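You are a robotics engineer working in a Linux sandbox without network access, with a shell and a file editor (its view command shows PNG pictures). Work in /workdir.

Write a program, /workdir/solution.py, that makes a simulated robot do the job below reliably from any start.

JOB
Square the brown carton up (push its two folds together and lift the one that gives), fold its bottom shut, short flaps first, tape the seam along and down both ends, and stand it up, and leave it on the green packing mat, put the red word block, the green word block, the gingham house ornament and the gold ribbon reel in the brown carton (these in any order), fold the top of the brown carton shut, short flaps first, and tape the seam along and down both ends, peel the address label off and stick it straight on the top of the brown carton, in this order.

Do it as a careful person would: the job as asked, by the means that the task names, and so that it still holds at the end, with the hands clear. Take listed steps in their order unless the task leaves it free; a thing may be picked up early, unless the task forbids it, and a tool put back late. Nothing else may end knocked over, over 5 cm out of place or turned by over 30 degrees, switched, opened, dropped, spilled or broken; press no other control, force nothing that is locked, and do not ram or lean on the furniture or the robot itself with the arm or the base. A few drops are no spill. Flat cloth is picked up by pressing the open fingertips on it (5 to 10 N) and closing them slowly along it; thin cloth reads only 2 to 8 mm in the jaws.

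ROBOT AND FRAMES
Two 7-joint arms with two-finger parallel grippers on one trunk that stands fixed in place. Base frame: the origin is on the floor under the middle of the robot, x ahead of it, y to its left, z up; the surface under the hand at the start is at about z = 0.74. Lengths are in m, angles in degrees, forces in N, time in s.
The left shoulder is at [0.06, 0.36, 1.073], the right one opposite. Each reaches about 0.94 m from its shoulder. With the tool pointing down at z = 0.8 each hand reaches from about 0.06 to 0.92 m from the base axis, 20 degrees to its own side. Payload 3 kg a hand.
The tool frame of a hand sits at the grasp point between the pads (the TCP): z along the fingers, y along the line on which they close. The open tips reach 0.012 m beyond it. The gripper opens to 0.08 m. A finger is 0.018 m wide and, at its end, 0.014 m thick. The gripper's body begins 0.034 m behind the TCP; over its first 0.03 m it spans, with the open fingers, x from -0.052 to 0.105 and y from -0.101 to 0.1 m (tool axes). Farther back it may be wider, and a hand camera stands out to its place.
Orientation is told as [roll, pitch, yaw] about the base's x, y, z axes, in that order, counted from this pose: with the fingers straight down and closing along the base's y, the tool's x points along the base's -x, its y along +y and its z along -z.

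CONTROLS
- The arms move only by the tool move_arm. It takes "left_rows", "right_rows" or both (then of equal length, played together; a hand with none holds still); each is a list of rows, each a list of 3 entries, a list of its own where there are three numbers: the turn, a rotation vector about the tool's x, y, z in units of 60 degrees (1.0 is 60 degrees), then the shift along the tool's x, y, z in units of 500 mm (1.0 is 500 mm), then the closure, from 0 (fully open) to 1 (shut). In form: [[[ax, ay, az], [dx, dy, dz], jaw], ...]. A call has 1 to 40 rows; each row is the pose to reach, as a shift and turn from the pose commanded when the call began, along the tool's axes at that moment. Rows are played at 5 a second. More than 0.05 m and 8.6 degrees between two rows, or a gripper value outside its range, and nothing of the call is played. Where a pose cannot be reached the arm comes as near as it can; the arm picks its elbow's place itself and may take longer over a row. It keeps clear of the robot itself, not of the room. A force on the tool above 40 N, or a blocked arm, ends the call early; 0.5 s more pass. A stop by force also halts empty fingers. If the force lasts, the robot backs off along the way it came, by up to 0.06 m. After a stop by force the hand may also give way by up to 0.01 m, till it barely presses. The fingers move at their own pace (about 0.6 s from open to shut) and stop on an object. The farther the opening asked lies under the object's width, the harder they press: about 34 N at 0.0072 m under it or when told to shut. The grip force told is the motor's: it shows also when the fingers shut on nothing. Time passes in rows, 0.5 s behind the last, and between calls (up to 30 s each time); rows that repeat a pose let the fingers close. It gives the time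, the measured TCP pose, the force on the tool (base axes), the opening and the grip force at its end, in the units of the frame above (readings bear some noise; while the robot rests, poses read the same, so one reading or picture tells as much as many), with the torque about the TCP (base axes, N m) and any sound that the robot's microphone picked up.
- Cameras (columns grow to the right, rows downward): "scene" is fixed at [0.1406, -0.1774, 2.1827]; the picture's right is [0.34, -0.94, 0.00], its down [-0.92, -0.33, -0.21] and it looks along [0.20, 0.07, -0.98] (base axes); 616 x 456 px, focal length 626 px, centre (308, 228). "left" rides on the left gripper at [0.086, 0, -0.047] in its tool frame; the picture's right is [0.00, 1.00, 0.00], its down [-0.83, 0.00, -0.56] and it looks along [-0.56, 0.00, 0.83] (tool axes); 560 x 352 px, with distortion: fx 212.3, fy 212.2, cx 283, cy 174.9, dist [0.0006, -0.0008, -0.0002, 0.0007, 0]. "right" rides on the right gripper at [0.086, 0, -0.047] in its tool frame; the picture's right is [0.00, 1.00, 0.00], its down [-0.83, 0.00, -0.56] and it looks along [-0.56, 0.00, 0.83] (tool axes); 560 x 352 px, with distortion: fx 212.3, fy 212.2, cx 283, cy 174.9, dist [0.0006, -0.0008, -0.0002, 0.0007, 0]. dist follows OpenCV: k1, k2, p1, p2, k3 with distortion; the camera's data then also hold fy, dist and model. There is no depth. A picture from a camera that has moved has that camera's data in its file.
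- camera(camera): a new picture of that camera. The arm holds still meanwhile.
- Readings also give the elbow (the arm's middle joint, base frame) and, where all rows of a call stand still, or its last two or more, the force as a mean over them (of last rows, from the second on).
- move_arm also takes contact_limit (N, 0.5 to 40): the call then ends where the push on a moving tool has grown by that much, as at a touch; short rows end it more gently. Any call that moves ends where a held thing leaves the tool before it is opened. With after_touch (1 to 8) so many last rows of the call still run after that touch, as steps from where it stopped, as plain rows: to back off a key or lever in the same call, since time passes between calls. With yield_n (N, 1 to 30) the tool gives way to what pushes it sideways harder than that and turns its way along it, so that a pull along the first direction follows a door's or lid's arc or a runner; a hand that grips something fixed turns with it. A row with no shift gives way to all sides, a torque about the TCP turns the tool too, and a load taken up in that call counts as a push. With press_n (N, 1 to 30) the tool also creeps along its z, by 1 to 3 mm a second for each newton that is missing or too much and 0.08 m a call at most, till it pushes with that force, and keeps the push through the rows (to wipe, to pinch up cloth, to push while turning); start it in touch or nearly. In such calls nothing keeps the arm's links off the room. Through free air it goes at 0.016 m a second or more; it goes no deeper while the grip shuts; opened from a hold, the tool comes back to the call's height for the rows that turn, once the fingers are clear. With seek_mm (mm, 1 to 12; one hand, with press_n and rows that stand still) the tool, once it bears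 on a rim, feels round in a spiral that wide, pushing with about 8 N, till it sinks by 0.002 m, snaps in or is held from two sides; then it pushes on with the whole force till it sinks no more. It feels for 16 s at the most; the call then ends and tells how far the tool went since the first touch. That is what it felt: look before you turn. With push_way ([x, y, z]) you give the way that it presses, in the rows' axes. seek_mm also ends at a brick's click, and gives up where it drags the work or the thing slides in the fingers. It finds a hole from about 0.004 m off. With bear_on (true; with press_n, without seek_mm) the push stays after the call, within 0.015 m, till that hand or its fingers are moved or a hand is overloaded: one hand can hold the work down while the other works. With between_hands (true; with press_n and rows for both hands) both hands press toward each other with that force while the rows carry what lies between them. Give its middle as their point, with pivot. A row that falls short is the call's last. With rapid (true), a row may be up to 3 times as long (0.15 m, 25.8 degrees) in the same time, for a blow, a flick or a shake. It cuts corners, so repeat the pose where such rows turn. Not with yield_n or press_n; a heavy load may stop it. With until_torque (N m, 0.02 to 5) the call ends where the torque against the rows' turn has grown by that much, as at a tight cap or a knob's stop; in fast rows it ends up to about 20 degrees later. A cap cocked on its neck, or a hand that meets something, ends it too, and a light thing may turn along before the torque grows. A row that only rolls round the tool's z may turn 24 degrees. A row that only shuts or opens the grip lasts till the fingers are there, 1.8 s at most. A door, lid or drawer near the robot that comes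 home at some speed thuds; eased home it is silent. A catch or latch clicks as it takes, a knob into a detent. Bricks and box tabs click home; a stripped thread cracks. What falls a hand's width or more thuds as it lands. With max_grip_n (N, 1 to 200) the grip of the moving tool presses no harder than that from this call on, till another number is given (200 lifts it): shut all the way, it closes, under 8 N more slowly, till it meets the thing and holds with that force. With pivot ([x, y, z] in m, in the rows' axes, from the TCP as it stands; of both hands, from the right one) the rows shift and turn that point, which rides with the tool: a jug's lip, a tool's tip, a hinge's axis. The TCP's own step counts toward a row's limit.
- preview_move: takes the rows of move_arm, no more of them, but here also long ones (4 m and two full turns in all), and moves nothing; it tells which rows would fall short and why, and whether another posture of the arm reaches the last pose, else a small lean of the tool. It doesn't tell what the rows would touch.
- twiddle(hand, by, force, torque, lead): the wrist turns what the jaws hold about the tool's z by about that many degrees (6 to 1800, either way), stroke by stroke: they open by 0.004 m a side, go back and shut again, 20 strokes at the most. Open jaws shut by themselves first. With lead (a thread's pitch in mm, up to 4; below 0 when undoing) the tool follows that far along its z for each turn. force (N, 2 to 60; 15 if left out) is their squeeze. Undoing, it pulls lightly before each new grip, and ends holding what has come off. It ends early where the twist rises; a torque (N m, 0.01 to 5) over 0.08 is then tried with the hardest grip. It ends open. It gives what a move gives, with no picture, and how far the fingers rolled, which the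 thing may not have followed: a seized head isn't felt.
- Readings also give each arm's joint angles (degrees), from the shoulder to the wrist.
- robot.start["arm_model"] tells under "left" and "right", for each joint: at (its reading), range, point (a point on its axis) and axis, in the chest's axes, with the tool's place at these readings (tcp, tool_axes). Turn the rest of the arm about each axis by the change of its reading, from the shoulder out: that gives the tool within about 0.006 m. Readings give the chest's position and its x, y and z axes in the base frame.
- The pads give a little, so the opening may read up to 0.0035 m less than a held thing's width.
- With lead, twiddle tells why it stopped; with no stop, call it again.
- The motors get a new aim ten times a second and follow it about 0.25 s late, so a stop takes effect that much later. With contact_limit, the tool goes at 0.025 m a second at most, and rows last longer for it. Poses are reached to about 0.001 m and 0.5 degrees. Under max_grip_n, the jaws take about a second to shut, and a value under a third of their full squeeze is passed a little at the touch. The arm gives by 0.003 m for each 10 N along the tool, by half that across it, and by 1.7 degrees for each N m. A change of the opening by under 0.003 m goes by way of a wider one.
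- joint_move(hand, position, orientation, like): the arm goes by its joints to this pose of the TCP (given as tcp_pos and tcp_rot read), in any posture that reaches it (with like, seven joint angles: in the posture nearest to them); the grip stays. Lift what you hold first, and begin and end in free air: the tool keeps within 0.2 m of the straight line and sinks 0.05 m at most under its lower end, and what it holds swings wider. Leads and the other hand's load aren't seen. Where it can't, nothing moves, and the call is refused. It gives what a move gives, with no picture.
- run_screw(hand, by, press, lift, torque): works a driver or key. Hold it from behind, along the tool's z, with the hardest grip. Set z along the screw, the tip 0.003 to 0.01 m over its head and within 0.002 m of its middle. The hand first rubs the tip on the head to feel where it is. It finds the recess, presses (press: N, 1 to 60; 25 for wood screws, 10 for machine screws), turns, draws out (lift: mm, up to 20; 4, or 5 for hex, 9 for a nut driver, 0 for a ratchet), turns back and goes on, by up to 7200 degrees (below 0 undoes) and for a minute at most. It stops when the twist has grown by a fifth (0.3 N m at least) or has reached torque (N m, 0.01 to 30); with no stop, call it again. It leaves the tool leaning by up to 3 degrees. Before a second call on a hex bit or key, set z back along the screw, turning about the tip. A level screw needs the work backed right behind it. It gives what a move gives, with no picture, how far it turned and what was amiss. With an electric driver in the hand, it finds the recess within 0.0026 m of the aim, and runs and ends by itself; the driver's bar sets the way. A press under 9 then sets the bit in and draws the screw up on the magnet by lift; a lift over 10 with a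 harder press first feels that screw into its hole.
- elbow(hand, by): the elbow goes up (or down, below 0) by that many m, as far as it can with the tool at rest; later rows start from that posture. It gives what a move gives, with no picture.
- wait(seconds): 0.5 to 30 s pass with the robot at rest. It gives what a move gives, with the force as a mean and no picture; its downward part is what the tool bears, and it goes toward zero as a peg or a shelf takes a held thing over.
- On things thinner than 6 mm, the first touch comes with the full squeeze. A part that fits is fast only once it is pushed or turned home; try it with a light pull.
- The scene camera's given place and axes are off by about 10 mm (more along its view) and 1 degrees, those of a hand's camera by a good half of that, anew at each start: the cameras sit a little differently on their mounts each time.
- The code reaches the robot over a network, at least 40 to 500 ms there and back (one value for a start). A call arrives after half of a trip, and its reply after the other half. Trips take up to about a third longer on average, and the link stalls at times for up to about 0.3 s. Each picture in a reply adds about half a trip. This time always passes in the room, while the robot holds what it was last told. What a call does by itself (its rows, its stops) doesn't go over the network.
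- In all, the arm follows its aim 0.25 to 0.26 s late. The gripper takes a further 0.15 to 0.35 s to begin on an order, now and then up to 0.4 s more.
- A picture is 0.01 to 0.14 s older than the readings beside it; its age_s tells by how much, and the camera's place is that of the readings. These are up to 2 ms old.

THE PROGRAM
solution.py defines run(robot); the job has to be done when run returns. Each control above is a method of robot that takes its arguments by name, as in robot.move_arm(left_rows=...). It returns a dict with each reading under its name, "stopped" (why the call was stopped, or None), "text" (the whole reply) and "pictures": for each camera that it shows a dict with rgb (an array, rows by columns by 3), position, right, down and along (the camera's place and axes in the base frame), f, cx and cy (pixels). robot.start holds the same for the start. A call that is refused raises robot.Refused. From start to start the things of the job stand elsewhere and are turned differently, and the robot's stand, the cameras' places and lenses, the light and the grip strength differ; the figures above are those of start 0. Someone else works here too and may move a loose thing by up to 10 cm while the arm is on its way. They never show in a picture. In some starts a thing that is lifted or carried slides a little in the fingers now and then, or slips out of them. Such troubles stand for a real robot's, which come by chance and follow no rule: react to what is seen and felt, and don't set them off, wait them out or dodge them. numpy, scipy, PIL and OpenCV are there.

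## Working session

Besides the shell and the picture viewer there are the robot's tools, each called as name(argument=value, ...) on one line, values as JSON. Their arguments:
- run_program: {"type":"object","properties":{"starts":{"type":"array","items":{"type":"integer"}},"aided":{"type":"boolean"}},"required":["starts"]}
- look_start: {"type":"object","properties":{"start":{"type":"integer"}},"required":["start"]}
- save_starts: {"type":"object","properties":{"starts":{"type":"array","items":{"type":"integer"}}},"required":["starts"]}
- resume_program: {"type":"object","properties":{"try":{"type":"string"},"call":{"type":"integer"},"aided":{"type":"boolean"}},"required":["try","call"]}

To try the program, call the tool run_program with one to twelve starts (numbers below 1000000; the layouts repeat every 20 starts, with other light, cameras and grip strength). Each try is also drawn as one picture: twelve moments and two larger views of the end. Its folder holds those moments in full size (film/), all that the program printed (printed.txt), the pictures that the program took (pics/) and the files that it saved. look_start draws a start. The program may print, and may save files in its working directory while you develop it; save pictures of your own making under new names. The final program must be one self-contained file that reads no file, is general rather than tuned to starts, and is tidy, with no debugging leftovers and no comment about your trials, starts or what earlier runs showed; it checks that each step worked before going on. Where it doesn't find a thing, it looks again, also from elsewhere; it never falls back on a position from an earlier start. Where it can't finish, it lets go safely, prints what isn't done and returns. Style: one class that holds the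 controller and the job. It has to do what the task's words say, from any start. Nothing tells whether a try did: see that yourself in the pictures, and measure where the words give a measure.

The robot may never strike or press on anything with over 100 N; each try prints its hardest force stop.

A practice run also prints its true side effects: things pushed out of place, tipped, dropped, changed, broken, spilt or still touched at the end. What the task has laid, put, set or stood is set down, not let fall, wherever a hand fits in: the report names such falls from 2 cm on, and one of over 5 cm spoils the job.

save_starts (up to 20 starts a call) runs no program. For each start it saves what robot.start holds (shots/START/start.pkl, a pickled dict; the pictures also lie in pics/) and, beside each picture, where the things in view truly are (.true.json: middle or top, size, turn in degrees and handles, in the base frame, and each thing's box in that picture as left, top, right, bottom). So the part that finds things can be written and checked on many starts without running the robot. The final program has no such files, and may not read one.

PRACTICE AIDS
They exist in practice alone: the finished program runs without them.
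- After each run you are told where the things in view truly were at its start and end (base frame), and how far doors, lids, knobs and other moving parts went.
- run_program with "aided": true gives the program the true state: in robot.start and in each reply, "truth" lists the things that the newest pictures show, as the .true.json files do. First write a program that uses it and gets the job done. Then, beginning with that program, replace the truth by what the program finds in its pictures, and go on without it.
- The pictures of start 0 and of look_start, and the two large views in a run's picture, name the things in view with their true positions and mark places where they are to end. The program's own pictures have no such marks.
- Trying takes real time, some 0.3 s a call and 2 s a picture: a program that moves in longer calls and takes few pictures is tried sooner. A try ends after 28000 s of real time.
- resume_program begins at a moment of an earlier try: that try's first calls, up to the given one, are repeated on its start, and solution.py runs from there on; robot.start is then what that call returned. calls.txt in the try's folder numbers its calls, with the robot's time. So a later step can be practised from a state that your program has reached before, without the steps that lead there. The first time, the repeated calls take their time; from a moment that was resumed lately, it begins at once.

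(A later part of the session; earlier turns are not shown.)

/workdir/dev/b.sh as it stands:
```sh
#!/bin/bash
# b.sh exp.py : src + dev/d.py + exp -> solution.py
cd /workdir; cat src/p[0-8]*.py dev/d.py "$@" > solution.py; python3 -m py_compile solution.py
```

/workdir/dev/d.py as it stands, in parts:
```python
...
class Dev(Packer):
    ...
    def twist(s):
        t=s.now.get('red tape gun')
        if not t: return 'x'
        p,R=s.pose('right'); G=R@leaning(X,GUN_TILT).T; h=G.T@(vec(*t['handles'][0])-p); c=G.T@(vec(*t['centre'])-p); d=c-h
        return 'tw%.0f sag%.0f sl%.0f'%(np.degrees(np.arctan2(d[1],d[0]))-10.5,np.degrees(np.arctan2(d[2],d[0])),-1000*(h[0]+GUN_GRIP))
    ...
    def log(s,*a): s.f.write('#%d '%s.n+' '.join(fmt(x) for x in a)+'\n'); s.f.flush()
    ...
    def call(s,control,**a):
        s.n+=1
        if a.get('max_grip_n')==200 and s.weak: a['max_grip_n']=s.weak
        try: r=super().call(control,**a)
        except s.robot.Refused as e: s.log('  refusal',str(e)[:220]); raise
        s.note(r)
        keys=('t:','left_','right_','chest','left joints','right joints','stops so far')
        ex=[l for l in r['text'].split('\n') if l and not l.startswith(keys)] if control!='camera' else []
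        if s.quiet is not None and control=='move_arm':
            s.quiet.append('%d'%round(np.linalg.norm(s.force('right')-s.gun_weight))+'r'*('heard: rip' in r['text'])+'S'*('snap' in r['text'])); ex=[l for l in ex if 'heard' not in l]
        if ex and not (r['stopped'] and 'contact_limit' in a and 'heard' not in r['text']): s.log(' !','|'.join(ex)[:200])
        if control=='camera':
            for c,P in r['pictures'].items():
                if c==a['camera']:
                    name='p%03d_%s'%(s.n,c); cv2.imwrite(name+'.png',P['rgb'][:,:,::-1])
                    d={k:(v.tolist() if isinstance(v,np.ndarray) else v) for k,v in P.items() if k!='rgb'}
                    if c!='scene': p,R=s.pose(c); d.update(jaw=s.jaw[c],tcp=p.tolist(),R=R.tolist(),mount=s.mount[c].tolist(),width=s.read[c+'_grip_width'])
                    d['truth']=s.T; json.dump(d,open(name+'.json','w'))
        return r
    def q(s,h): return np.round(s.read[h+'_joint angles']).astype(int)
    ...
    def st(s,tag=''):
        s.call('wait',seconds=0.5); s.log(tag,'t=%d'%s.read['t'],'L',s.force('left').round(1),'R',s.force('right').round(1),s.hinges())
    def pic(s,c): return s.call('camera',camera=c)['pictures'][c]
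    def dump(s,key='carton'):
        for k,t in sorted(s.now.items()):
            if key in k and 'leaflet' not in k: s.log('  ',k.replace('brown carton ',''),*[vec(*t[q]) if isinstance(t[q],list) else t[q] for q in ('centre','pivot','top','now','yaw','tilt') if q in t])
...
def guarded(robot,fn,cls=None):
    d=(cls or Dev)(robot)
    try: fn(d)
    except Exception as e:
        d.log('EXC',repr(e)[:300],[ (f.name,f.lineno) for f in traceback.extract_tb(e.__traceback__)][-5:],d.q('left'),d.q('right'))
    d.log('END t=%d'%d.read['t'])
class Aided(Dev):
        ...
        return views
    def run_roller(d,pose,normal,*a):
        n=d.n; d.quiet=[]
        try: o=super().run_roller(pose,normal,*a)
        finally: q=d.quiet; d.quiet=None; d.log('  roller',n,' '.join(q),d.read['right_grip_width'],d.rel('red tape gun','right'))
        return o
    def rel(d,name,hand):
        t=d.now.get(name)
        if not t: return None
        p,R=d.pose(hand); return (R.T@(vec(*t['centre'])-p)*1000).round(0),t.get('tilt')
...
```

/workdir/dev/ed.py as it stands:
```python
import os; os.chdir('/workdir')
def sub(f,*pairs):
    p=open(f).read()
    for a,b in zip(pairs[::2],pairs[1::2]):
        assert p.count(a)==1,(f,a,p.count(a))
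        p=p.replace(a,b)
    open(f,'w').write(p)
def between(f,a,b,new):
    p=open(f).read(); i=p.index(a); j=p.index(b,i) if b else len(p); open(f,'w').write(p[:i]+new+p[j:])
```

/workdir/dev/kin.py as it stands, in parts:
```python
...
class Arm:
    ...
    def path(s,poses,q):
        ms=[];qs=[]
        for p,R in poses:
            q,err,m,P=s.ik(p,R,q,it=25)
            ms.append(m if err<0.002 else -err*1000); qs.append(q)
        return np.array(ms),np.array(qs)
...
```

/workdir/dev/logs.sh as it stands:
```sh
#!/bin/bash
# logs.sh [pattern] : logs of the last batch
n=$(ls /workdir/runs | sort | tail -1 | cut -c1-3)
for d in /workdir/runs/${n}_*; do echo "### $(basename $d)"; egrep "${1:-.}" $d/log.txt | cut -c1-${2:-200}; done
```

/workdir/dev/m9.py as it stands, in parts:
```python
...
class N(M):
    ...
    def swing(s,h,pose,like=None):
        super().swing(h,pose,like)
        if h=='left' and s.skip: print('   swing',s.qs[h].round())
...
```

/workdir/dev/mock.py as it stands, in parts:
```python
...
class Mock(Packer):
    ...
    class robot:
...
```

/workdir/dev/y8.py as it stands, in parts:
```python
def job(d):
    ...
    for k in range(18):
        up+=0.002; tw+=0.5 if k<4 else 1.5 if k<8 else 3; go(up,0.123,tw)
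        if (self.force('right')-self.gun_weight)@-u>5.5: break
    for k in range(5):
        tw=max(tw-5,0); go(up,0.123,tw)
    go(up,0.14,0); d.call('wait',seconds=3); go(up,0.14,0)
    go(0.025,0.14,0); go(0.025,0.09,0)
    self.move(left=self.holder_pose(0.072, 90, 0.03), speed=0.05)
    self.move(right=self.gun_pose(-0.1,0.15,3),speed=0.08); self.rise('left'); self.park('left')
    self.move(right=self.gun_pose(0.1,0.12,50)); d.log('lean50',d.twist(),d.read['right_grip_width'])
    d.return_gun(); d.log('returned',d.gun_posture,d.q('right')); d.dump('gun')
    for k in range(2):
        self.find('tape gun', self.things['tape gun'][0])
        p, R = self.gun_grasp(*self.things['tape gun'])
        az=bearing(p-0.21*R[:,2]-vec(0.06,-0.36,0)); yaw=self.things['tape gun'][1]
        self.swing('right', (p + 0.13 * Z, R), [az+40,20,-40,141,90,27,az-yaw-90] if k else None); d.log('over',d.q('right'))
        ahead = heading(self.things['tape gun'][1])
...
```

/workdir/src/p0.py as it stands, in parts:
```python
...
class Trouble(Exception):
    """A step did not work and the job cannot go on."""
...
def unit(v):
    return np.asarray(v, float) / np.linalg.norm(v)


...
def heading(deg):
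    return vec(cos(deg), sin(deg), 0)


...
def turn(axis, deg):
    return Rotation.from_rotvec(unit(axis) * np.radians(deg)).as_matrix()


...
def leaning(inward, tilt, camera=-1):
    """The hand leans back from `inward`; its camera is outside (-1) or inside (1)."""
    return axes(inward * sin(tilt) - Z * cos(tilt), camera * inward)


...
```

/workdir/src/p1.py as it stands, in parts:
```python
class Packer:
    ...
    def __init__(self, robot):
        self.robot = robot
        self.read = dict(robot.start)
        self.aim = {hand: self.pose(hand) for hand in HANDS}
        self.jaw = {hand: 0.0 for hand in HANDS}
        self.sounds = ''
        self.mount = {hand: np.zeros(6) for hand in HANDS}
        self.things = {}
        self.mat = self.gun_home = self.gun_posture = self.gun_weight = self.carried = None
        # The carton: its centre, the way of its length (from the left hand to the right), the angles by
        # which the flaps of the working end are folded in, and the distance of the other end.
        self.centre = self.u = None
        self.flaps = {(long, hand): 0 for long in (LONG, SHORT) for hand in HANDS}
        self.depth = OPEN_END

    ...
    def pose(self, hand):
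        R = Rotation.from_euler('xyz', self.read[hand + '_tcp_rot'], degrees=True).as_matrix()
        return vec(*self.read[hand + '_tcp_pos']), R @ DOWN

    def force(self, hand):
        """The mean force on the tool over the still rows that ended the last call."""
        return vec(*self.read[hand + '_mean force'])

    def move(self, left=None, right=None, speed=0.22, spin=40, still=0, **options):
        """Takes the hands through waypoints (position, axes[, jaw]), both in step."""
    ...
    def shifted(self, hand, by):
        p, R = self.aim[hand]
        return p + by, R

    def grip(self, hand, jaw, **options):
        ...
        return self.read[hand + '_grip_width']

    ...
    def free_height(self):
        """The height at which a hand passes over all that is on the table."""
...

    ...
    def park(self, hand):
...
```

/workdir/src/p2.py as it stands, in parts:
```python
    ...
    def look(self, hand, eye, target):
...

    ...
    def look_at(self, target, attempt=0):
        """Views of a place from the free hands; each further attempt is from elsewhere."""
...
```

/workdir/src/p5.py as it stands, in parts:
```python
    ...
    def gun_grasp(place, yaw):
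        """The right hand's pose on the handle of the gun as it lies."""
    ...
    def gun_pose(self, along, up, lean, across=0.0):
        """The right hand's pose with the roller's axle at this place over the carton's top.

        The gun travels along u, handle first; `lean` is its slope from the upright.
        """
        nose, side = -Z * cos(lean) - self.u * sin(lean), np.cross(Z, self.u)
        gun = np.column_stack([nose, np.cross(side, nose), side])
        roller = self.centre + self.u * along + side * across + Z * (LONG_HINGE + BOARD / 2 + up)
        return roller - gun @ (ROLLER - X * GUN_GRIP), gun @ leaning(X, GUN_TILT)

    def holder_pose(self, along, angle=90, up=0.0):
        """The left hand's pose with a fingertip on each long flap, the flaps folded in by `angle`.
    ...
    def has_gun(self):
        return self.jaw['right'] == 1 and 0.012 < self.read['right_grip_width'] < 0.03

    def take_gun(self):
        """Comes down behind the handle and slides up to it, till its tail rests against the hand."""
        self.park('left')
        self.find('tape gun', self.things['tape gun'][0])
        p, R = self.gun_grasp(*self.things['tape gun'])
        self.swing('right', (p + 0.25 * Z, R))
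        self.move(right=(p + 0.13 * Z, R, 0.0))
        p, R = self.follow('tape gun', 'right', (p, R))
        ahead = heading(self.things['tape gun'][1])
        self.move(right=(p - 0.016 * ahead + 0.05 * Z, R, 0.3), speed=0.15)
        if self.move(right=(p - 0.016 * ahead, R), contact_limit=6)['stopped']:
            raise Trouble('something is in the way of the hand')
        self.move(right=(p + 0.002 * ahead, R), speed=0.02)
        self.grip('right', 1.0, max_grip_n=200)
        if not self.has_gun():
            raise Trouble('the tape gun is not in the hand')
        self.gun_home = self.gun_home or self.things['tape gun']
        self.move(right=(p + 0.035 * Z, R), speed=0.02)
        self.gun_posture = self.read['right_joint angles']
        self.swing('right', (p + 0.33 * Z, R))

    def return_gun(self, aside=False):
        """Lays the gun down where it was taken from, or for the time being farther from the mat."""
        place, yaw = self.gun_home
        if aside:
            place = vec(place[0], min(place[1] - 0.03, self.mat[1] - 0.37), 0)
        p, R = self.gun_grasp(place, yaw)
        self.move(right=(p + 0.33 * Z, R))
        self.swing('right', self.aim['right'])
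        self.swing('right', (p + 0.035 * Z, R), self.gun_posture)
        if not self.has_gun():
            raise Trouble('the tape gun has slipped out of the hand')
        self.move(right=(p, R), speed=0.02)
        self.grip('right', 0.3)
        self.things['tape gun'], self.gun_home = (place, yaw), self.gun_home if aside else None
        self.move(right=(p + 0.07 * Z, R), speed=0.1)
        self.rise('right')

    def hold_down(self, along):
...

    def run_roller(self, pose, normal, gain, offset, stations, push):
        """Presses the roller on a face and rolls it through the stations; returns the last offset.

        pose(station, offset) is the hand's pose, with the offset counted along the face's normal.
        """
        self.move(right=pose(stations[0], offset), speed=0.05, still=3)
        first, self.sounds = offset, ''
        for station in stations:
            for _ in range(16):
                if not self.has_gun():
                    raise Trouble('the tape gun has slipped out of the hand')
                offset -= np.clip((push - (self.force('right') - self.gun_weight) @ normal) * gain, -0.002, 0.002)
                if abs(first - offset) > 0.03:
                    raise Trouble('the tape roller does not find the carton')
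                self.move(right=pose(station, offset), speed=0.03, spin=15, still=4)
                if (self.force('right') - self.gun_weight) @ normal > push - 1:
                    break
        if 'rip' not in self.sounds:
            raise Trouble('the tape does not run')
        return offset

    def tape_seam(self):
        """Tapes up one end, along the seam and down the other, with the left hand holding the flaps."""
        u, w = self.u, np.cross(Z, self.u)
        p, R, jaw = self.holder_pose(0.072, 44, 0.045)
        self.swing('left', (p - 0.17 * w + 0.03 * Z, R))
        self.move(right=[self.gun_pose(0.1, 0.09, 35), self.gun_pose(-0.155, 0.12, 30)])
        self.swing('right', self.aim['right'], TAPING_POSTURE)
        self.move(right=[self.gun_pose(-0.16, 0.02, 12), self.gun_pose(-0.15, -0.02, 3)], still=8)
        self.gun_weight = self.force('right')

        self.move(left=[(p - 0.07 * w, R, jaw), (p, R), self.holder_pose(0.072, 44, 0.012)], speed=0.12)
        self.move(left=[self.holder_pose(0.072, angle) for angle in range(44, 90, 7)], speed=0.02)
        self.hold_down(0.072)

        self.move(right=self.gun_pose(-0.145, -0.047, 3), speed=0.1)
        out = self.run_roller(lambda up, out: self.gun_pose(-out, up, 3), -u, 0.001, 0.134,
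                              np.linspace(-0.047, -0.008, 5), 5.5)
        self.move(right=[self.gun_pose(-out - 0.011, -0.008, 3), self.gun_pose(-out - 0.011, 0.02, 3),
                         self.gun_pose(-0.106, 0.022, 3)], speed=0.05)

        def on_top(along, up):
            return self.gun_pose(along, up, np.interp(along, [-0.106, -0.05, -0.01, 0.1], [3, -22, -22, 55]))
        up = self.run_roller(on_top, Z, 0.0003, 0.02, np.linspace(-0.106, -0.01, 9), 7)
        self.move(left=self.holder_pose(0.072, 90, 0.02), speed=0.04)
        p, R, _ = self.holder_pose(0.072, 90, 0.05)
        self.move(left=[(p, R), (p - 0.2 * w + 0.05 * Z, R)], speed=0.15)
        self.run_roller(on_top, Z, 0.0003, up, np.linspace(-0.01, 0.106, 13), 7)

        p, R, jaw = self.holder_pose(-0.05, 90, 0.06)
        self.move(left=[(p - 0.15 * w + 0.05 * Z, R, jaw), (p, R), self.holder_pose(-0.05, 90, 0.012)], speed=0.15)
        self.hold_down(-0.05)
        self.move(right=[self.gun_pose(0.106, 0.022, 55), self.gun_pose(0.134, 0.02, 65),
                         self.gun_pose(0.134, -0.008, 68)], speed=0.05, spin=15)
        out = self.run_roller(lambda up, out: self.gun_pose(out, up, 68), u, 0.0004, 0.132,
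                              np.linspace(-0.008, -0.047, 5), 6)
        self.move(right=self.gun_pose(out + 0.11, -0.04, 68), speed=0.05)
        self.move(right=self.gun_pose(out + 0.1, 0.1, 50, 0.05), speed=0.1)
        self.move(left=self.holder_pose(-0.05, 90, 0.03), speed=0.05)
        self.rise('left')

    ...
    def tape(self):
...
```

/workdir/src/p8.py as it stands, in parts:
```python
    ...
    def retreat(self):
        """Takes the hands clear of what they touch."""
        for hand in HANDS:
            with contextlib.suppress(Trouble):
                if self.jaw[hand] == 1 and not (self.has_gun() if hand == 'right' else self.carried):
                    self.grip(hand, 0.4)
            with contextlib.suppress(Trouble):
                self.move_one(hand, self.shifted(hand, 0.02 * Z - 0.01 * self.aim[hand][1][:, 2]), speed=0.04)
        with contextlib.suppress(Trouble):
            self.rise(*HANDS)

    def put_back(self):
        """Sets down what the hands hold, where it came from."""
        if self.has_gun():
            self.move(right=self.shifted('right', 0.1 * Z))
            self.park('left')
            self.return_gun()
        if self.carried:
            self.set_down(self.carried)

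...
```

```bash
cd /workdir; grep -c refusal runs/074_start121/log.txt; grep -c REFUSED runs/071_start121/log.txt; sed -n '236,248p' runs/071_start121/calls.txt | tr '\n' ';'; echo; grep -n "REFUSED\|==" runs/071_start121/log.txt | cut -c1-150 | head -20; for r in runs/03[0-4]_*; do echo $r $(grep -c rip $r/log.txt); done
```

```text
0
12
236 497.1 s joint_move;237 497.2 s camera;238 500.7 s joint_move;239 500.8 s camera;240 505.4 s joint_move;241 507.1 s joint_move;242 507.3 s camera;243 510.6 s joint_move;244 511.8 s move_arm;245 511.9 s camera;246 513.9 s move_arm;247 516.5 s move_arm;248 518.1 s move_arm;
1:#0 == survey t=0
3:#15 == square_up t=21
7:#31   REFUSED right [-11,17,5,145,108,-2,-108] [0.45,-0.488,1.099] None [-11,17,5,145,108,-2,-108]
8:#32   REFUSED right [-11,17,5,145,108,-2,-108] [0.45,-0.488,1.159] None [-11,17,5,145,108,-2,-108]
9:#33   REFUSED right [-11,17,5,145,108,-2,-108] [0.45,-0.608,1.219] None [-11,17,5,145,108,-2,-108]
11:#41   REFUSED right [-20,-34,1,152,6,46,-15] [0.45,-0.488,0.804] [-11.1, 17.4, 4.9, 145.0, 108.5, -2.0, -108.2] [-20,-34,1,152,6,46,-15]
12:#43   REFUSED right [-20,-27,1,133,1,74,-19] [0.45,-0.488,0.804] [-11.1, 17.4, 4.9, 145.0, 108.5, -2.0, -108.2] [-20,-27,1,133,1,74,-19]
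13:#45   REFUSED right [-32,-18,0,116,0,82,-33] [0.45,-0.488,0.804] [-11.1, 17.4, 4.9, 145.0, 108.5, -2.0, -108.2] [-32,-18,0,116,0,82,-33]
14:#53   REFUSED right [-20,-34,0,152,5,46,-15] [0.45,-0.488,0.804] [-11.1, 17.4, 4.9, 145.0, 108.5, -2.0, -108.2] [-20,-34,0,152,5,46,-15]
15:#55   REFUSED right [-19,-27,1,133,0,74,-18] [0.45,-0.488,0.804] [-11.1, 17.4, 4.9, 145.0, 108.5, -2.0, -108.2] [-19,-27,1,133,0,74,-18]
16:#57   REFUSED right [-32,-18,0,116,0,82,-32] [0.45,-0.488,0.804] [-11.1, 17.4, 4.9, 145.0, 108.5, -2.0, -108.2] [-32,-18,0,116,0,82,-32]
23:#164 == turn_bottom_up t=306
26:#196 == fold_shut t=378
31:#248 == tape t=500
58:#504   REFUSED right [-17,18,9,146,100,-1,-106] [0.453,-0.499,1.099] None [-17,18,9,146,100,-1,-106]
59:#505   REFUSED right [-17,18,9,146,100,-1,-106] [0.453,-0.499,1.159] None [-17,18,9,146,100,-1,-106]
60:#506   REFUSED right [-17,18,9,146,100,-1,-106] [0.453,-0.619,1.219] None [-17,18,9,146,100,-1,-106]
runs/030_start0 8
runs/031_start0 0
runs/032_start0 0
runs/033_start0 1
runs/034_start0 9
```

```bash
cd /workdir; cut -c1-130 runs/034_start0/log.txt | head -70; python3 - <<'E'
import sys; sys.path.insert(0,'dev')
from ed import *
sub('dev/d.py',"except s.robot.Refused as e: s.log(","except s.robot.Refused as e: s.n-=1; s.log(")
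E
grep -c REFUSED runs/071_start138/log.txt; grep "REFUSED\|== pack" runs/071_start138/log.txt | cut -c1-100
```

```text
#4  [-126.,-75.] 3 [-1.2,-0.4] -0.180 0.022 bbf=90 bw=92 fbf=90 ft
#5  [-125.305,-75.] 3 [-1.3,0.3] -0.190 0.022 bbf=90 bw=92 fbf=90 ft
#6  [-124.679,-75.] 3 [-2.,0.2] -0.340 0.022 bbf=90 bw=92 fbf=90 ft
#7 ROLL [-124.679,-60.] 3 [-1.7,0.1] -0.330 0.022 bbf=90 bw=92 fbf=90 ft
#8  [-124.679,-60.] 3 [-2.,-0.1] -0.280 0.022 bbf=90 bw=92 fbf=90 ft
#9  [-124.105,-60.] 3 [-2.4,-0.1] -0.320 0.022 bbf=90 bw=92 fbf=90 ft
#10 ROLL [-124.105,-45.] 3 [-3.,-0.2] -0.420 0.022 bbf=90 bw=92 fbf=90 ft
#11  [-124.105,-45.] 3 [-2.6,0.] -0.450 0.022 bbf=90 bw=92 fbf=90 ft
#12  [-123.585,-45.] 3 [-2.9,-0.3] -0.420 0.022 bbf=90 bw=92 fbf=90 ft
#13 ROLL [-123.585,-30.] 3 [-3.7,0.] -0.550 0.022 bbf=90 bw=92 fbf=90 ft
#14  [-123.585,-30.] 3 [-3.3,-0.2] -0.530 0.022 bbf=90 bw=92 fbf=90 ft
#15  [-123.113,-30.] 3 [-3.4,-0.2] -0.560 0.022 bbf=90 bw=92 fbf=90 ft
#16  [-122.779,-30.] 3 [-3.1,0.4] -0.530 0.022 bbf=90 bw=92 fbf=90 ft
  #17  heard: rip
#17  [-122.138,-30.] 3 [-3.7,0.3] -0.650 0.022 bbf=90 bw=92 fbf=90 ft
  #18  heard: rip
#18 ROLL [-122.138,-15.] 3 [-4.3,-0.3] -0.710 0.022 bbf=90 bw=92 fbf=90 ft
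#19  [-122.138,-15.] 3 [-4.,-0.4] -0.670 0.022 bbf=90 bw=92 fbf=90 ft
#20  [-121.753,-15.] 3 [-4.1,-0.2] -0.700 0.022 bbf=90 bw=92 fbf=90 ft
#21 ROLL [-121.753,0.] 3 [-3.1,1.4] -0.430 0.022 bbf=90 bw=92 fbf=90 ft
#22  [-129.753,0.] 3 [-0.1,0.1] 0.110 0.022 bbf=90 bw=92 fbf=90 ft
#23  [-129.753,20.] 3 [0.,0.] 0.120 0.022 bbf=90 bw=92 fbf=90 ft
#24  [-106.,20.] 3 [0.1,0.1] 0.100 0.022 bbf=90 bw=92 fbf=90 ft
  #25  heard: rip
#25  [-106.,9.] 3 [-0.2,7.6] 0.180 0.022 bbf=90 bw=92 fbf=90 ft
#26  [-106.,10.824] 3 [-0.2,3.2] 0.200 0.022 bbf=90 bw=92 fbf=90 ft
#27 ROLL [-88.,10.824] 3 [-0.7,7.3] 0.060 0.022 bbf=90 bw=92 fbf=90 ft
#28  [-88.,10.824] 3 [-0.4,7.2] 0.120 0.022 bbf=90 bw=92 fbf=90 ft
  #29  heard: rip
#29  [-88.,11.692] 3 [0.,0.4] 0.080 0.022 bbf=90 bw=92 fbf=90 ft
#30  [-88.,9.836] 3 [-0.7,4.8] 0.140 0.022 bbf=90 bw=92 fbf=90 ft
  #31  heard: rip
#31 ROLL [-70.,9.836] 3 [-0.9,6.6] 0.110 0.022 bbf=90 bw=92 fbf=90 ft
#32  [-70.,9.836] -10 [-0.1,2.1] 0.180 0.022 bbf=90 bw=92 fbf=90 ft
#33  [-70.,8.284] -10 [-0.7,6.1] 0.310 0.022 bbf=90 bw=92 fbf=90 ft
  #34  heard: rip
#34 ROLL [-52.,8.284] -10 [-0.8,7.] 0.340 0.022 bbf=90 bw=92 fbf=90 ft
#35  [-52.,8.284] -22 [0.1,4.8] 0.470 0.022 bbf=90 bw=92 fbf=90 ft
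#36  [-52.,7.792] -22 [0.4,3.8] 0.410 0.022 bbf=90 bw=92 fbf=90 ft
#37  [-52.,6.92] -22 [-0.2,6.4] 0.530 0.022 bbf=90 bw=92 fbf=90 ft
  #38  heard: rip
#38 ROLL [-34.,6.92] -22 [-0.7,7.3] 0.620 0.022 bbf=90 bw=92 fbf=90 ft
#39  [-34.,6.92] -35 [0.1,1.7] 0.160 0.022 bbf=90 bw=92 fbf=90 ft
#40  [-34.,5.204] -35 [-0.5,4.5] 0.540 0.022 bbf=90 bw=92 fbf=90 ft
#41  [-34.,4.608] -35 [0.5,4.6] 0.630 0.022 bbf=90 bw=92 fbf=90 ft
#42  [-34.,4.06] -35 [-0.4,7.2] 0.750 0.022 bbf=90 bw=92 fbf=90 ft
#43  [-34.,4.548] -35 [-0.1,7.] 0.770 0.022 bbf=90 bw=92 fbf=90 ft
  #44  heard: rip
#44 ROLL [-16.,4.964] -35 [-0.6,6.3] 0.710 0.022 bbf=90 bw=92 fbf=90 ft
  #45  heard: rip
#45  [-16.,4.964] 10 [0.9,11.3] 0.530 0.024 bbf=90 bw=92 fbf=90 ft
#46  [-16.,6.964] 10 [1.1,9.5] 0.530 0.024 bbf=90 bw=92 fbf=90 ft
#47  [-16.,8.356] 10 [0.1,4.5] 0.350 0.024 bbf=90 bw=92 fbf=90 ft
#48  [-16.,7.744] 10 [0.5,8.2] 0.430 0.024 bbf=90 bw=92 fbf=90 ft
#49  [-16.,8.64] 10 [0.6,6.8] 0.370 0.024 bbf=90 bw=92 fbf=90 ft
  #50  right hand out of reach, approached as far as the arm can: row 1 (row 1: the arm would meet the other arm; short by 0.003 m
  q [62.9, -37.4, -34.6, 154.6, -110.4, 39.9, -82.5]
0
#400 == pack red word block t=803
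#421 == pack green word block t=841
#442 == pack gingham house ornament t=878
```

```bash
cd /workdir; ls runs/074_start121/*.png; python3 -c "
import cv2
im=cv2.imread('runs/074_start121/p005_right.png'); cv2.imwrite('view/a.png',cv2.resize(im[0:300,130:450],None,fx=3,fy=3,interpolation=cv2.INTER_CUBIC))"
```

```text
runs/074_start121/film.png
runs/074_start121/p002_right.png
runs/074_start121/p005_right.png
runs/074_start121/p064_right.png
runs/074_start121/p085_right.png
```

View /workdir/view/a.png

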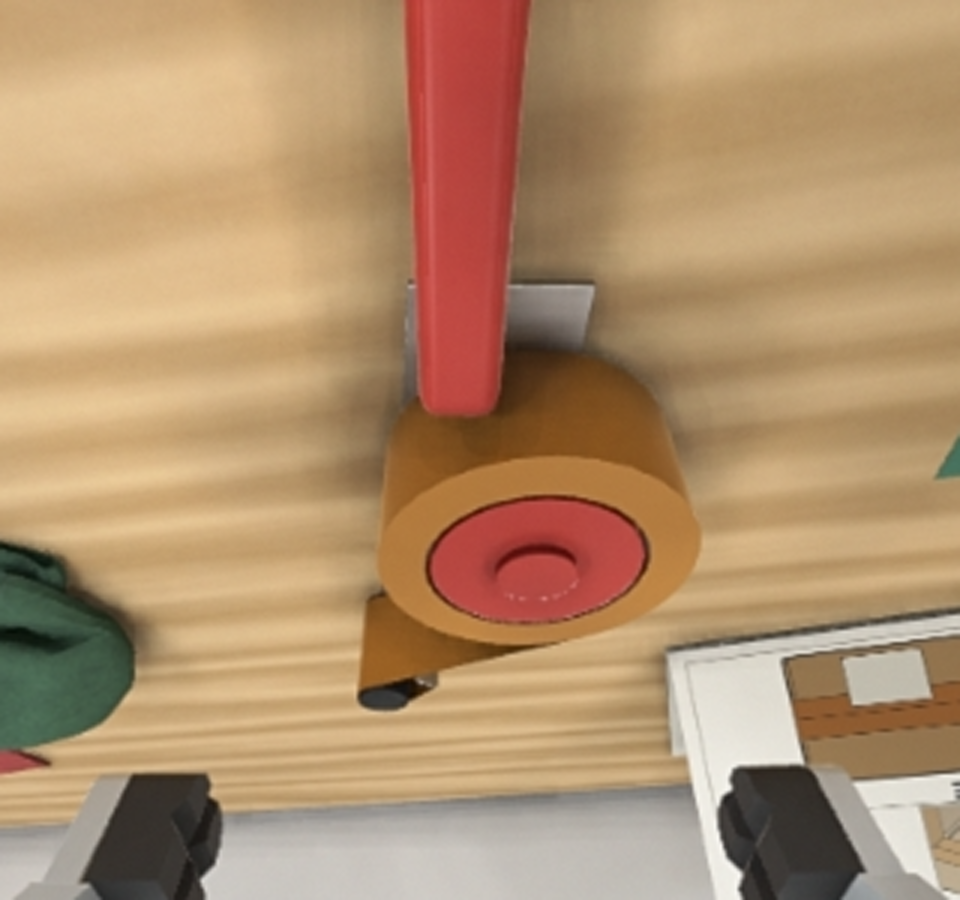

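```bash
cd /workdir; python3 - <<'E'
s=open('/workdir/dev/s121.txt').read()
open('/workdir/dev/y8.py','w').write('def job(d):\n'+s+'''
    d.weak=14
    self=d; d.things['tape gun']=(vec(0.394,-0.558,0),-5); d.jaw['right']=0.3
    p,R=d.aim['right']; d.grip('right',1.0,max_grip_n=200); d.move(right=(p+0.33*Z,R),speed=0.05); d.pic('right'); d.pic('scene')
    d.log('taken',d.twist(),d.read['right_grip_width'],d.read['right_grip_force'],d.q('right'))
    u, w = self.u, np.cross(Z, self.u)
    p, R, jaw = self.holder_pose(0.072, 44, 0.045)
    self.swing('left', (p - 0.17 * w + 0.03 * Z, R))
    self.move(right=[self.gun_pose(0.1, 0.09, 35), self.gun_pose(-0.155, 0.12, 30)])
    self.swing('right', self.aim['right'], TAPING_POSTURE)
    self.move(right=[self.gun_pose(-0.16, 0.02, 12), self.gun_pose(-0.15, -0.02, 3)], still=8)
    self.gun_weight = self.force('right')
    self.move(left=[(p - 0.07 * w, R, jaw), (p, R), self.holder_pose(0.072, 44, 0.012)], speed=0.12)
    self.move(left=[self.holder_pose(0.072, angle) for angle in range(44, 90, 7)], speed=0.02)
    self.hold_down(0.072)
    self.move(right=self.gun_pose(-0.145, -0.095, 3), speed=0.1)
    def go(up,out,tw,lean=3):
        p,R=self.gun_pose(-out,up,lean); d.sounds=''
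        self.move(right=(p,R@turn(Z,tw)),speed=0.02,spin=5,still=6)
        f=self.force('right')-self.gun_weight
        d.log('up%.0f out%.0f T%.1f F%.1f fz%.1f M%.2f w%.1f'%(up*1000,out*1000,tw,f@-u,f[2],vec(*d.read['right_ft_torque'])@w,d.read['right_grip_width']*1000),d.twist())
        return f@-u
    up=-0.095
    for out in (0.134,0.128,0.125,0.123): go(up,out,0)
    tw=0
    for k in range(24):
        tw+=1; go(up,0.123,tw)
        if 'rip' in d.sounds: break
    for k in range(8):
        up+=0.004; go(up,0.123,tw)
    tw+=4
    for k in range(7):
        up+=0.004; go(up,0.123,tw)
    for lean in (6,9,12,15,18): go(-0.045,0.123,tw,lean)
    go(-0.045,0.123,0); go(-0.045,0.135,0)
def run(robot): guarded(robot,job,Aided)
''')
E
dev/b.sh dev/y8.py; python3 -c "import solution"
```

```text
(no output)
```

resume_program(try="071_start121", call=248, aided=true)

```text
start 121: the program ran to its end; ended at 660 s after 63 calls; force stops 0; side effects: order back bottom is still touched; order front bottom is still touched; order gun is still touched; picture: runs/075_start121/film.png
truly, at the start (base frame, m): green packing mat top [0.466, -0.185, 0.74], turned -90.0 degrees; red word block middle [0.34, 0.088, 0.758], turned -98.0 degrees; brown carton inside top [0.354, -0.174, 0.818], turned -73.0 degrees; green word block middle [0.342, 0.201, 0.758], turned 87.0 degrees; gingham house ornament middle [0.513, 0.034, 0.751], turned -8.0 degrees; gold ribbon reel middle [0.44, 0.174, 0.754], turned -46.0 degrees; address label middle [0.633, 0.122, 0.815], turned -73.0 degrees; brown carton back top flap middle [0.526, -0.278, 0.751], turned to 0.0 degrees (shut 90.0, open 0.0); brown carton back wall middle [0.441, -0.304, 0.751],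 turned to 178.0 degrees (shut 90.0, open 0.0); brown carton front top flap middle [0.482, -0.135, 0.742], turned to 0.0 degrees (shut 90.0, open 0.0); brown carton left top flap middle [0.468, -0.102, 0.748], turned to 0.0 degrees (shut 90.0, open 0.0); brown carton left wall middle [0.386, -0.127, 0.748], turned to 2.0 degrees (shut 90.0, open 0.0); label feeder middle [0.669, 0.133, 0.777], turned -73.0 degrees; brown carton back bottom flap middle [0.356, -0.33, 0.751], turned to 0.0 degrees (shut 90.0, open 0.0); brown carton front bottom flap middle [0.312, -0.187, 0.742], turned to 0.0 degrees (shut 90.0, open 0.0); brown carton left bottom flap middle [0.305, -0.152, 0.748], turned to 0.0 degrees (shut 90.0, open 0.0)
truly, at the end (base frame, m): brown carton middle [0.505, -0.073, 0.866], turned -147.0 degrees; red word block middle [0.34, 0.088, 0.758], turned -98.0 degrees; brown carton inside top [0.547, -0.138, 0.911], turned -147.0 degrees; green word block middle [0.342, 0.201, 0.758], turned 87.0 degrees; gingham house ornament middle [0.515, 0.037, 0.751], turned -3.0 degrees; gold ribbon reel middle [0.44, 0.174, 0.754], turned -46.0 degrees; address label middle [0.633, 0.122, 0.815], turned -73.0 degrees; brown carton right bottom flap middle [0.484, -0.179, 0.912], turned to 91.4 degrees (shut 90.0, open 0.0); red tape gun middle [0.683, -0.027, 1.008], turned 5.0 degrees; brown carton back bottom flap middle [0.564, -0.173, 0.917], turned to 90.4 degrees (shut 90.0, open 0.0); brown carton front bottom flap middle [0.526, -0.106, 0.917], turned to 90.4 degrees (shut 90.0, open 0.0); brown carton left bottom flap middle [0.607, -0.099, 0.912], turned to 91.6 degrees (shut 90.0, open 0.0); brown carton right top flap middle [0.451, -0.199, 0.781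], turned to 0.0 degrees (shut 90.0, open 0.0); brown carton front top flap middle [0.506, -0.074, 0.778], turned to 0.6 degrees (shut 90.0, open 0.0); brown carton left wall middle [0.64, -0.079, 0.866], turned to 88.5 degrees (shut 90.0, open 0.0); brown carton left top flap middle [0.64, -0.079, 0.782], turned to 0.1 degrees (shut 90.0, open 0.0)
truly, parts that move: brown carton back top flap turns from 90 (shut) to 0 (open) degrees: 0 at the start, 0 to 0.8 on the way, 0.8 at the end; brown carton back wall turns from 90 (shut) to 0 (open) degrees: 178 at the start, 91.2 to 178 on the way, 91.5 at the end; brown carton front top flap turns from 90 (shut) to 0 (open) degrees: 0 at the start, 0 to 1.4 on the way, 0.6 at the end; brown carton left top flap turns from 90 (shut) to 0 (open) degrees: 0 at the start, 0 to 0.1 on the way, 0.1 at the end; brown carton left wall turns from 90 (shut) to 0 (open) degrees: 2 at the start, 2 to 88.7 on the way, 88.5 at the end; brown carton back bottom flap turns from 90 (shut) to 0 (open) degrees: 0 at the start, 0 to 90.4 on the way, 90.4 at the end; brown carton front bottom flap turns from 90 (shut) to 0 (open) degrees: 0 at the start, 0 to 90.4 on the way, 90.4 at the end; brown carton left bottom flap turns from 90 (shut) to 0 (open) degrees: 0 at the start, 0 to 91.6 on the way, 91.6 at the end
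```

```bash
cd /workdir; dev/logs.sh . 200
```

```text
### 075_start121
#4 taken tw0 sag-2 sl1 0.022 12.400 [-28,-29,-2,148,8,46,-28]
#14 up-95 out134 T0.0 F-0.3 fz0.2 M-0.08 w22.3 tw-0 sag-2 sl1
#15 up-95 out128 T0.0 F2.2 fz0.4 M0.34 w22.3 tw1 sag-2 sl1
#16 up-95 out125 T0.0 F2.4 fz0.2 M0.37 w22.1 tw1 sag-2 sl1
#17 up-95 out123 T0.0 F2.5 fz0.1 M0.39 w22.6 tw2 sag-2 sl1
#18 up-95 out123 T1.0 F2.7 fz0.5 M0.39 w22.8 tw3 sag-1 sl0
#19 up-95 out123 T2.0 F2.6 fz0.3 M0.42 w22.7 tw3 sag-1 sl0
#20 up-95 out123 T3.0 F2.5 fz-0.1 M0.40 w23.5 tw4 sag-1 sl0
#21 up-95 out123 T4.0 F2.8 fz0.1 M0.45 w23.5 tw5 sag-1 sl-1
#22 up-95 out123 T5.0 F2.5 fz-0.1 M0.40 w24.0 tw6 sag0 sl0
#23 up-95 out123 T6.0 F3.2 fz0.5 M0.50 w24.2 tw7 sag-0 sl-0
#24 up-95 out123 T7.0 F3.0 fz0.4 M0.52 w24.5 tw8 sag0 sl-1
#25 up-95 out123 T8.0 F3.2 fz0.5 M0.47 w25.2 tw9 sag0 sl-2
#26 up-95 out123 T9.0 F3.3 fz-0.2 M0.47 w25.2 tw9 sag0 sl-2
#27 up-95 out123 T10.0 F3.4 fz0.2 M0.49 w25.6 tw11 sag0 sl-1
#28 up-95 out123 T11.0 F3.2 fz-0.4 M0.46 w26.1 tw12 sag1 sl-2
#29 up-95 out123 T12.0 F3.3 fz-0.1 M0.53 w26.3 tw12 sag1 sl-2
#30 up-95 out123 T13.0 F3.0 fz-0.2 M0.52 w26.9 tw13 sag1 sl-2
#31 up-95 out123 T14.0 F3.4 fz0.4 M0.58 w27.1 tw14 sag1 sl-3
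#32 up-95 out123 T15.0 F3.5 fz0.0 M0.54 w27.6 tw15 sag2 sl-4
#33 up-95 out123 T16.0 F3.6 fz-0.1 M0.62 w28.0 tw16 sag1 sl-4
#34 up-95 out123 T17.0 F3.6 fz0.5 M0.56 w28.2 tw17 sag1 sl-5
#35 up-95 out123 T18.0 F3.6 fz0.0 M0.65 w28.9 tw17 sag2 sl-4
#36 up-95 out123 T19.0 F3.6 fz0.1 M0.64 w29.3 tw19 sag2 sl-6
#37 up-95 out123 T20.0 F4.0 fz0.2 M0.65 w29.7 tw20 sag2 sl-6
#38 up-95 out123 T21.0 F4.0 fz0.0 M0.66 w30.5 tw20 sag1 sl-6
#39 up-95 out123 T22.0 F3.9 fz0.2 M0.69 w30.7 tw22 sag2 sl-7
#40 up-95 out123 T23.0 F4.1 fz0.3 M0.75 w30.9 tw22 sag2 sl-8
#41 up-95 out123 T24.0 F4.3 fz-0.5 M0.73 w31.8 tw23 sag2 sl-8
#42 up-91 out123 T24.0 F3.7 fz0.1 M0.64 w31.8 tw23 sag1 sl-8
#43 up-87 out123 T24.0 F3.8 fz0.1 M0.65 w32.1 tw23 sag2 sl-8
#44 up-83 out123 T24.0 F3.7 fz-0.4 M0.61 w32.1 tw23 sag2 sl-8
#45 up-79 out123 T24.0 F3.8 fz0.1 M0.64 w32.1 tw23 sag2 sl-8
#46 up-75 out123 T24.0 F3.8 fz-0.4 M0.66 w32.1 tw23 sag2 sl-8
#47 up-71 out123 T24.0 F3.5 fz-0.3 M0.65 w32.1 tw24 sag2 sl-8
#48 up-67 out123 T24.0 F3.5 fz0.2 M0.64 w32.1 tw23 sag1 sl-8
#49 up-63 out123 T24.0 F3.3 fz0.3 M0.60 w32.1 tw23 sag2 sl-8
#50 up-59 out123 T28.0 F5.2 fz0.3 M0.88 w33.7 tw26 sag2 sl-10
#51 up-55 out123 T28.0 F4.8 fz-0.4 M0.85 w33.8 tw27 sag2 sl-10
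#52 up-51 out123 T28.0 F4.9 fz-0.2 M0.82 w33.8 tw27 sag3 sl-10
#53  ! heard: rip
#53 up-47 out123 T28.0 F4.5 fz0.0 M0.82 w33.8 tw27 sag2 sl-10
#54 up-43 out123 T28.0 F4.1 fz-0.3 M0.77 w34.0 tw27 sag2 sl-10
#55 up-39 out123 T28.0 F4.3 fz0.7 M0.77 w34.0 tw27 sag2 sl-10
#56  ! heard: rip
#56 up-35 out123 T28.0 F4.7 fz0.0 M0.84 w34.0 tw27 sag2 sl-10
#57  ! heard: rip
#57 up-45 out123 T28.0 F3.7 fz-0.0 M0.63 w34.0 tw27 sag2 sl-10
#58 up-45 out123 T28.0 F4.2 fz0.1 M0.70 w34.0 tw27 sag3 sl-10
#59 up-45 out123 T28.0 F3.9 fz0.3 M0.64 w34.0 tw27 sag3 sl-10
#60 up-45 out123 T28.0 F6.4 fz0.8 M0.76 w34.0 tw27 sag2 sl-11
#61 up-45 out123 T28.0 F6.3 fz0.8 M0.82 w34.4 tw27 sag2 sl-11
#62 up-45 out123 T0.0 F1.2 fz-0.0 M0.15 w22.3 tw1 sag2 sl-12
#63 up-45 out135 T0.0 F0.0 fz0.3 M-0.10 w21.8 tw-0 sag2 sl-12
#63 END t=659
```

```bash
cd /workdir; cp -r src src_bak8; python3 - <<'E'
import sys; sys.path.insert(0,'dev')
from ed import *
f='src/p5.py'
sub(f,"gun @ (ROLLER - X * GUN_GRIP), gun","gun @ (ROLLER - X * (GUN_GRIP - self.gun_slide)), gun",
"< self.read['right_grip_width'] < 0.03","< self.read['right_grip_width'] < 0.046",
"""        self.gun_home = self.gun_home or self.things['tape gun']
        self.move(right=(p + 0.035 * Z, R), speed=0.02)
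        self.gun_posture = self.read['right_joint angles']
        self.swing('right', (p + 0.33 * Z, R))
""","""        self.gun_home, self.gun_slide = self.gun_home or self.things['tape gun'], 0.0
        self.move(right=(p + 0.16 * Z, R), speed=0.035)
        self.move(right=(p + 0.33 * Z, R), speed=0.1)
""",
"""        self.swing('right', (p + 0.035 * Z, R), self.gun_posture)
        if not self.has_gun():
""","""        self.move(right=(p + 0.16 * Z, R), speed=0.1)
        self.move(right=(p + 0.03 * Z, R), speed=0.035)
        if not self.has_gun():
""",
"""        p, R = self.gun_grasp(place, yaw)
        self.move(right=(p + 0.33 * Z, R))
""","""        p, R = self.gun_grasp(place - self.gun_slide * heading(yaw), yaw)
        self.move(right=(p + 0.33 * Z, R))
""")
between(f,"    def run_roller(","    def tape_seam(",'''    def run_roller(self, pose, normal, gain, offset, stations, push):
        """Presses the roller on a face and rolls it through the stations; returns the last offset.

        pose(station, offset) is the hand's pose, with the offset counted along the face's normal.
        Where the handle prises a weak grip open, the hand turns against it and so wedges it tighter.
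        """
        def felt():
            prised = (self.read['right_grip_width'] - self.gun_width) / 0.0004
            prised *= prised > 2.5
            return prised, (5.5 if prised else push) - (self.force('right') - self.gun_weight) @ normal

        self.move(right=pose(stations[0], offset), speed=0.05, spin=15, still=3)
        first, twist, self.sounds = offset, 0.0, ''
        for station in stations:
            for _ in range(30):
                if not self.has_gun():
                    raise Trouble('the tape gun has slipped out of the hand')
                prised, lack = felt()
                offset -= np.clip(lack * gain, -0.002, 0.002) / (3 if prised else 1)
                p, R = pose(station, offset)
                way = -np.sign(np.cross(R[:, 2], R @ leaning(X, GUN_TILT).T @ (ROLLER - X * GUN_GRIP)) @ normal)
                twist = np.clip(twist + way * np.clip(2 * lack, -1, 4), -prised - 4, prised + 4) if prised else 0
                if abs(first - offset) > 0.04 or abs(twist) > 42:
                    self.move(right=pose(station, first), speed=0.03, spin=15)
                    raise Trouble('the tape roller does not press on the carton')
                self.move(right=(p, R @ turn(Z, twist)), speed=0.03, spin=15, still=4)
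                if felt()[1] < 1:
                    break
        if len(stations) > 1 and 'rip' not in self.sounds:
            raise Trouble('the tape does not run')
        return offset

''')
sub(f,"self.gun_weight = self.force('right')","self.gun_weight, self.gun_width = self.force('right'), self.read['right_grip_width']",
"""        self.move(right=[self.gun_pose(-out - 0.011, -0.008, 3), self.gun_pose(-out - 0.011, 0.02, 3),
                         self.gun_pose(-0.106, 0.022, 3)], speed=0.05)
""","""        self.move(right=[self.gun_pose(-out, -0.008, 3), self.gun_pose(-0.135, -0.008, 3),
                         self.gun_pose(-0.135, 0.033, 3), self.gun_pose(-0.106, 0.033, 3)], speed=0.05, spin=15)
""",
"""        up = self.run_roller(on_top, Z, 0.0003, 0.02, np.linspace(-0.106, -0.01, 9), 7)
""","""        self.gun_slide = self.run_roller(on_top, Z, 0.0003, 0.031, [-0.106], 7) - 0.009
        up = self.run_roller(on_top, Z, 0.0003, 0.009, np.linspace(-0.106, -0.01, 9), 7)
""",
"""        self.move(right=[self.gun_pose(0.106, 0.022, 55), self.gun_pose(0.134, 0.02, 65),
                         self.gun_pose(0.134, -0.008, 68)], speed=0.05, spin=15)
        out = self.run_roller(lambda up, out: self.gun_pose(out, up, 68), u, 0.0004, 0.132,
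                              np.linspace(-0.008, -0.047, 5), 6)
        self.move(right=self.gun_pose(out + 0.11, -0.04, 68), speed=0.05)
        self.move(right=self.gun_pose(out + 0.1, 0.1, 50, 0.05), speed=0.1)
""","""        self.move(right=[self.gun_pose(0.106, 0.026, 55), self.gun_pose(0.138, 0.024, 65),
                         self.gun_pose(0.138, -0.011, 72)], speed=0.05, spin=15)
        self.run_roller(lambda up, out: self.gun_pose(out, up, 72), u, 0.0004, 0.135,
                        np.linspace(-0.011, -0.049, 5), 6)
        self.move(right=self.shifted('right', 0.11 * u + 0.012 * Z), speed=0.05)
        self.move(right=self.gun_pose(0.22, 0.1, 50, 0.05), speed=0.1)
""")
sub('src/p1.py',"self.mat = self.gun_home = self.gun_posture = self.gun_weight = self.carried = None","""self.mat = self.carried = None
        # The tape gun: where it came from, its readings in free air, and how far it has slid out of the grip.
        self.gun_home = self.gun_weight = self.gun_width = None
        self.gun_slide = 0.0""")
sub('src/p8.py','''        """Takes the hands clear of what they touch."""
''','''        """Takes the hands clear of what they touch."""
        if self.has_gun():
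            p, R = self.aim['right']
            roller = p + R @ leaning(X, GUN_TILT).T @ (ROLLER - X * GUN_GRIP)
            with contextlib.suppress(Trouble):
                self.move(right=(p + max(self.free_height() - 0.04 - roller[2], 0) * Z, R), speed=0.035)
''',"""            self.move(right=self.shifted('right', 0.1 * Z))
            self.park('left')""","""            self.park('left')""")
sub('dev/d.py',"""s.quiet.append('%d'%round(np.linalg.norm(s.force('right')-s.gun_weight))""","""s.quiet.append('%.0f'%(np.linalg.norm(s.force('right')-s.gun_weight))+('/%d'%(r['right_grip_width']*1000) if r['right_grip_width']>0.023 else '')""",
"""        finally: q=d.quiet; d.quiet=None; d.log('  roller',n,' '.join(q),d.read['right_grip_width'],d.rel('red tape gun','right'))""",
"""        finally: q=d.quiet; d.quiet=None; d.log('  roller',' '.join(q),'off%.1f'%(1000*(o or 0)),d.twist(),d.roller())""",
"n=d.n; d.quiet=[]","n=d.n; d.quiet=[]; o=None",
"    def rel(d,name,hand):","""    def roller(d):
        t=d.now.get('red tape gun')
        if not t: return None
        h=vec(*t['handles'][0]); c=vec(*t['centre'])-h; w=np.cross(Z,d.u); a=np.radians(-10.5+3.2); side=unit(w-unit(c)*(w@unit(c)))
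        gx=turn(side,-10.5)@unit(c); r=h+gx*ROLLER[0]+np.cross(side,gx)*ROLLER[1]-d.centre-Z*SHUT_END
        return (vec(r@d.u,r@w,r[2])*1000).round(0)
    def rel(d,name,hand):""")
E
grep -n "gun_posture" src/*.py dev/d.py; python3 - <<'E'
s=open('/workdir/dev/s121.txt').read()
open('/workdir/dev/y8.py','w').write('def job(d):\n'+s+'''
    d.weak=12
    d.jaw['right']=0.3; d.move(right=d.shifted('right',0.2*Z),speed=0.1); d.move(right=(*d.aim['right'],0.)); d.pic('scene')
    d.tape(); d.st(); d.dump('gun'); d.look_at(d.centre+0.05*Z,2)
    d.look('left',d.centre-0.3*d.u+0.15*Z,d.centre); d.park('left'); d.look('right',d.centre+0.27*d.u+0.2*Z,d.centre)
def run(robot): guarded(robot,job,Aided)
''')
E
dev/b.sh dev/y8.py; python3 -c "import solution"
```

```text
(no output)
```

resume_program(try="071_start121", call=248, aided=true)

```text
start 121: the program ran to its end; ended at 814 s after 152 calls; force stops 0; side effects: none; picture: runs/076_start121/film.png
truly, at the start (base frame, m): green packing mat top [0.466, -0.185, 0.74], turned -90.0 degrees; red word block middle [0.34, 0.088, 0.758], turned -98.0 degrees; brown carton inside top [0.354, -0.174, 0.818], turned -73.0 degrees; green word block middle [0.342, 0.201, 0.758], turned 87.0 degrees; gingham house ornament middle [0.513, 0.034, 0.751], turned -8.0 degrees; gold ribbon reel middle [0.44, 0.174, 0.754], turned -46.0 degrees; address label middle [0.633, 0.122, 0.815], turned -73.0 degrees; brown carton back top flap middle [0.526, -0.278, 0.751], turned to 0.0 degrees (shut 90.0, open 0.0); brown carton back wall middle [0.441, -0.304, 0.751], turned to 178.0 degrees (shut 90.0, open 0.0); brown carton front top flap middle [0.482, -0.135, 0.742], turned to 0.0 degrees (shut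 90.0, open 0.0); brown carton left top flap middle [0.468, -0.102, 0.748], turned to 0.0 degrees (shut 90.0, open 0.0); brown carton left wall middle [0.386, -0.127, 0.748], turned to 2.0 degrees (shut 90.0, open 0.0); label feeder middle [0.669, 0.133, 0.777], turned -73.0 degrees; brown carton back bottom flap middle [0.356, -0.33, 0.751], turned to 0.0 degrees (shut 90.0, open 0.0); brown carton front bottom flap middle [0.312, -0.187, 0.742], turned to 0.0 degrees (shut 90.0, open 0.0); brown carton left bottom flap middle [0.305, -0.152, 0.748], turned to 0.0 degrees (shut 90.0, open 0.0)
truly, at the end (base frame, m): brown carton middle [0.507, -0.073, 0.866], turned -147.0 degrees; red word block middle [0.34, 0.088, 0.758], turned -98.0 degrees; brown carton inside top [0.549, -0.137, 0.911], turned -147.0 degrees; green word block middle [0.342, 0.201, 0.758], turned 87.0 degrees; gingham house ornament middle [0.515, 0.037, 0.751], turned -3.0 degrees; gold ribbon reel middle [0.44, 0.174, 0.754], turned -46.0 degrees; address label middle [0.633, 0.122, 0.815], turned -73.0 degrees; brown carton right bottom flap middle [0.486, -0.179, 0.912], turned to 91.3 degrees (shut 90.0, open 0.0); brown carton back bottom flap middle [0.567, -0.172, 0.917], turned to 90.4 degrees (shut 90.0, open 0.0); brown carton front bottom flap middle [0.528, -0.105, 0.917], turned to 90.4 degrees (shut 90.0, open 0.0); brown carton right wall middle [0.454, -0.2, 0.866], turned to 88.5 degrees (shut 90.0, open 0.0); brown carton left bottom flap middle [0.609, -0.097, 0.912], turned to 91.7 degrees (shut 90.0, open 0.0); brown carton back wall middle [0.588, -0.204, 0.866], turned to 91.5 degrees (shut 90.0, open 0.0); brown carton left wall middle [0.641, -0.077, 0.866], turned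 to 88.5 degrees (shut 90.0, open 0.0); brown carton right top flap middle [0.454, -0.199, 0.782], turned to 0.0 degrees (shut 90.0, open 0.0)
truly, parts that move: brown carton back top flap turns from 90 (shut) to 0 (open) degrees: 0 at the start, 0 to 1.1 on the way, 1.1 at the end; brown carton back wall turns from 90 (shut) to 0 (open) degrees: 178 at the start, 91.2 to 178 on the way, 91.5 at the end; brown carton front top flap turns from 90 (shut) to 0 (open) degrees: 0 at the start, 0 to 1.8 on the way, 0.3 at the end; brown carton left top flap turns from 90 (shut) to 0 (open) degrees: 0 at the start, 0 to 0.1 on the way, 0.1 at the end; brown carton left wall turns from 90 (shut) to 0 (open) degrees: 2 at the start, 2 to 88.6 on the way, 88.5 at the end; brown carton back bottom flap turns from 90 (shut) to 0 (open) degrees: 0 at the start, 0 to 90.4 on the way, 90.4 at the end; brown carton front bottom flap turns from 90 (shut) to 0 (open) degrees: 0 at the start, 0 to 90.4 on the way, 90.4 at the end; brown carton left bottom flap turns from 90 (shut) to 0 (open) degrees: 0 at the start, 0 to 91.7 on the way, 91.7 at the end
```

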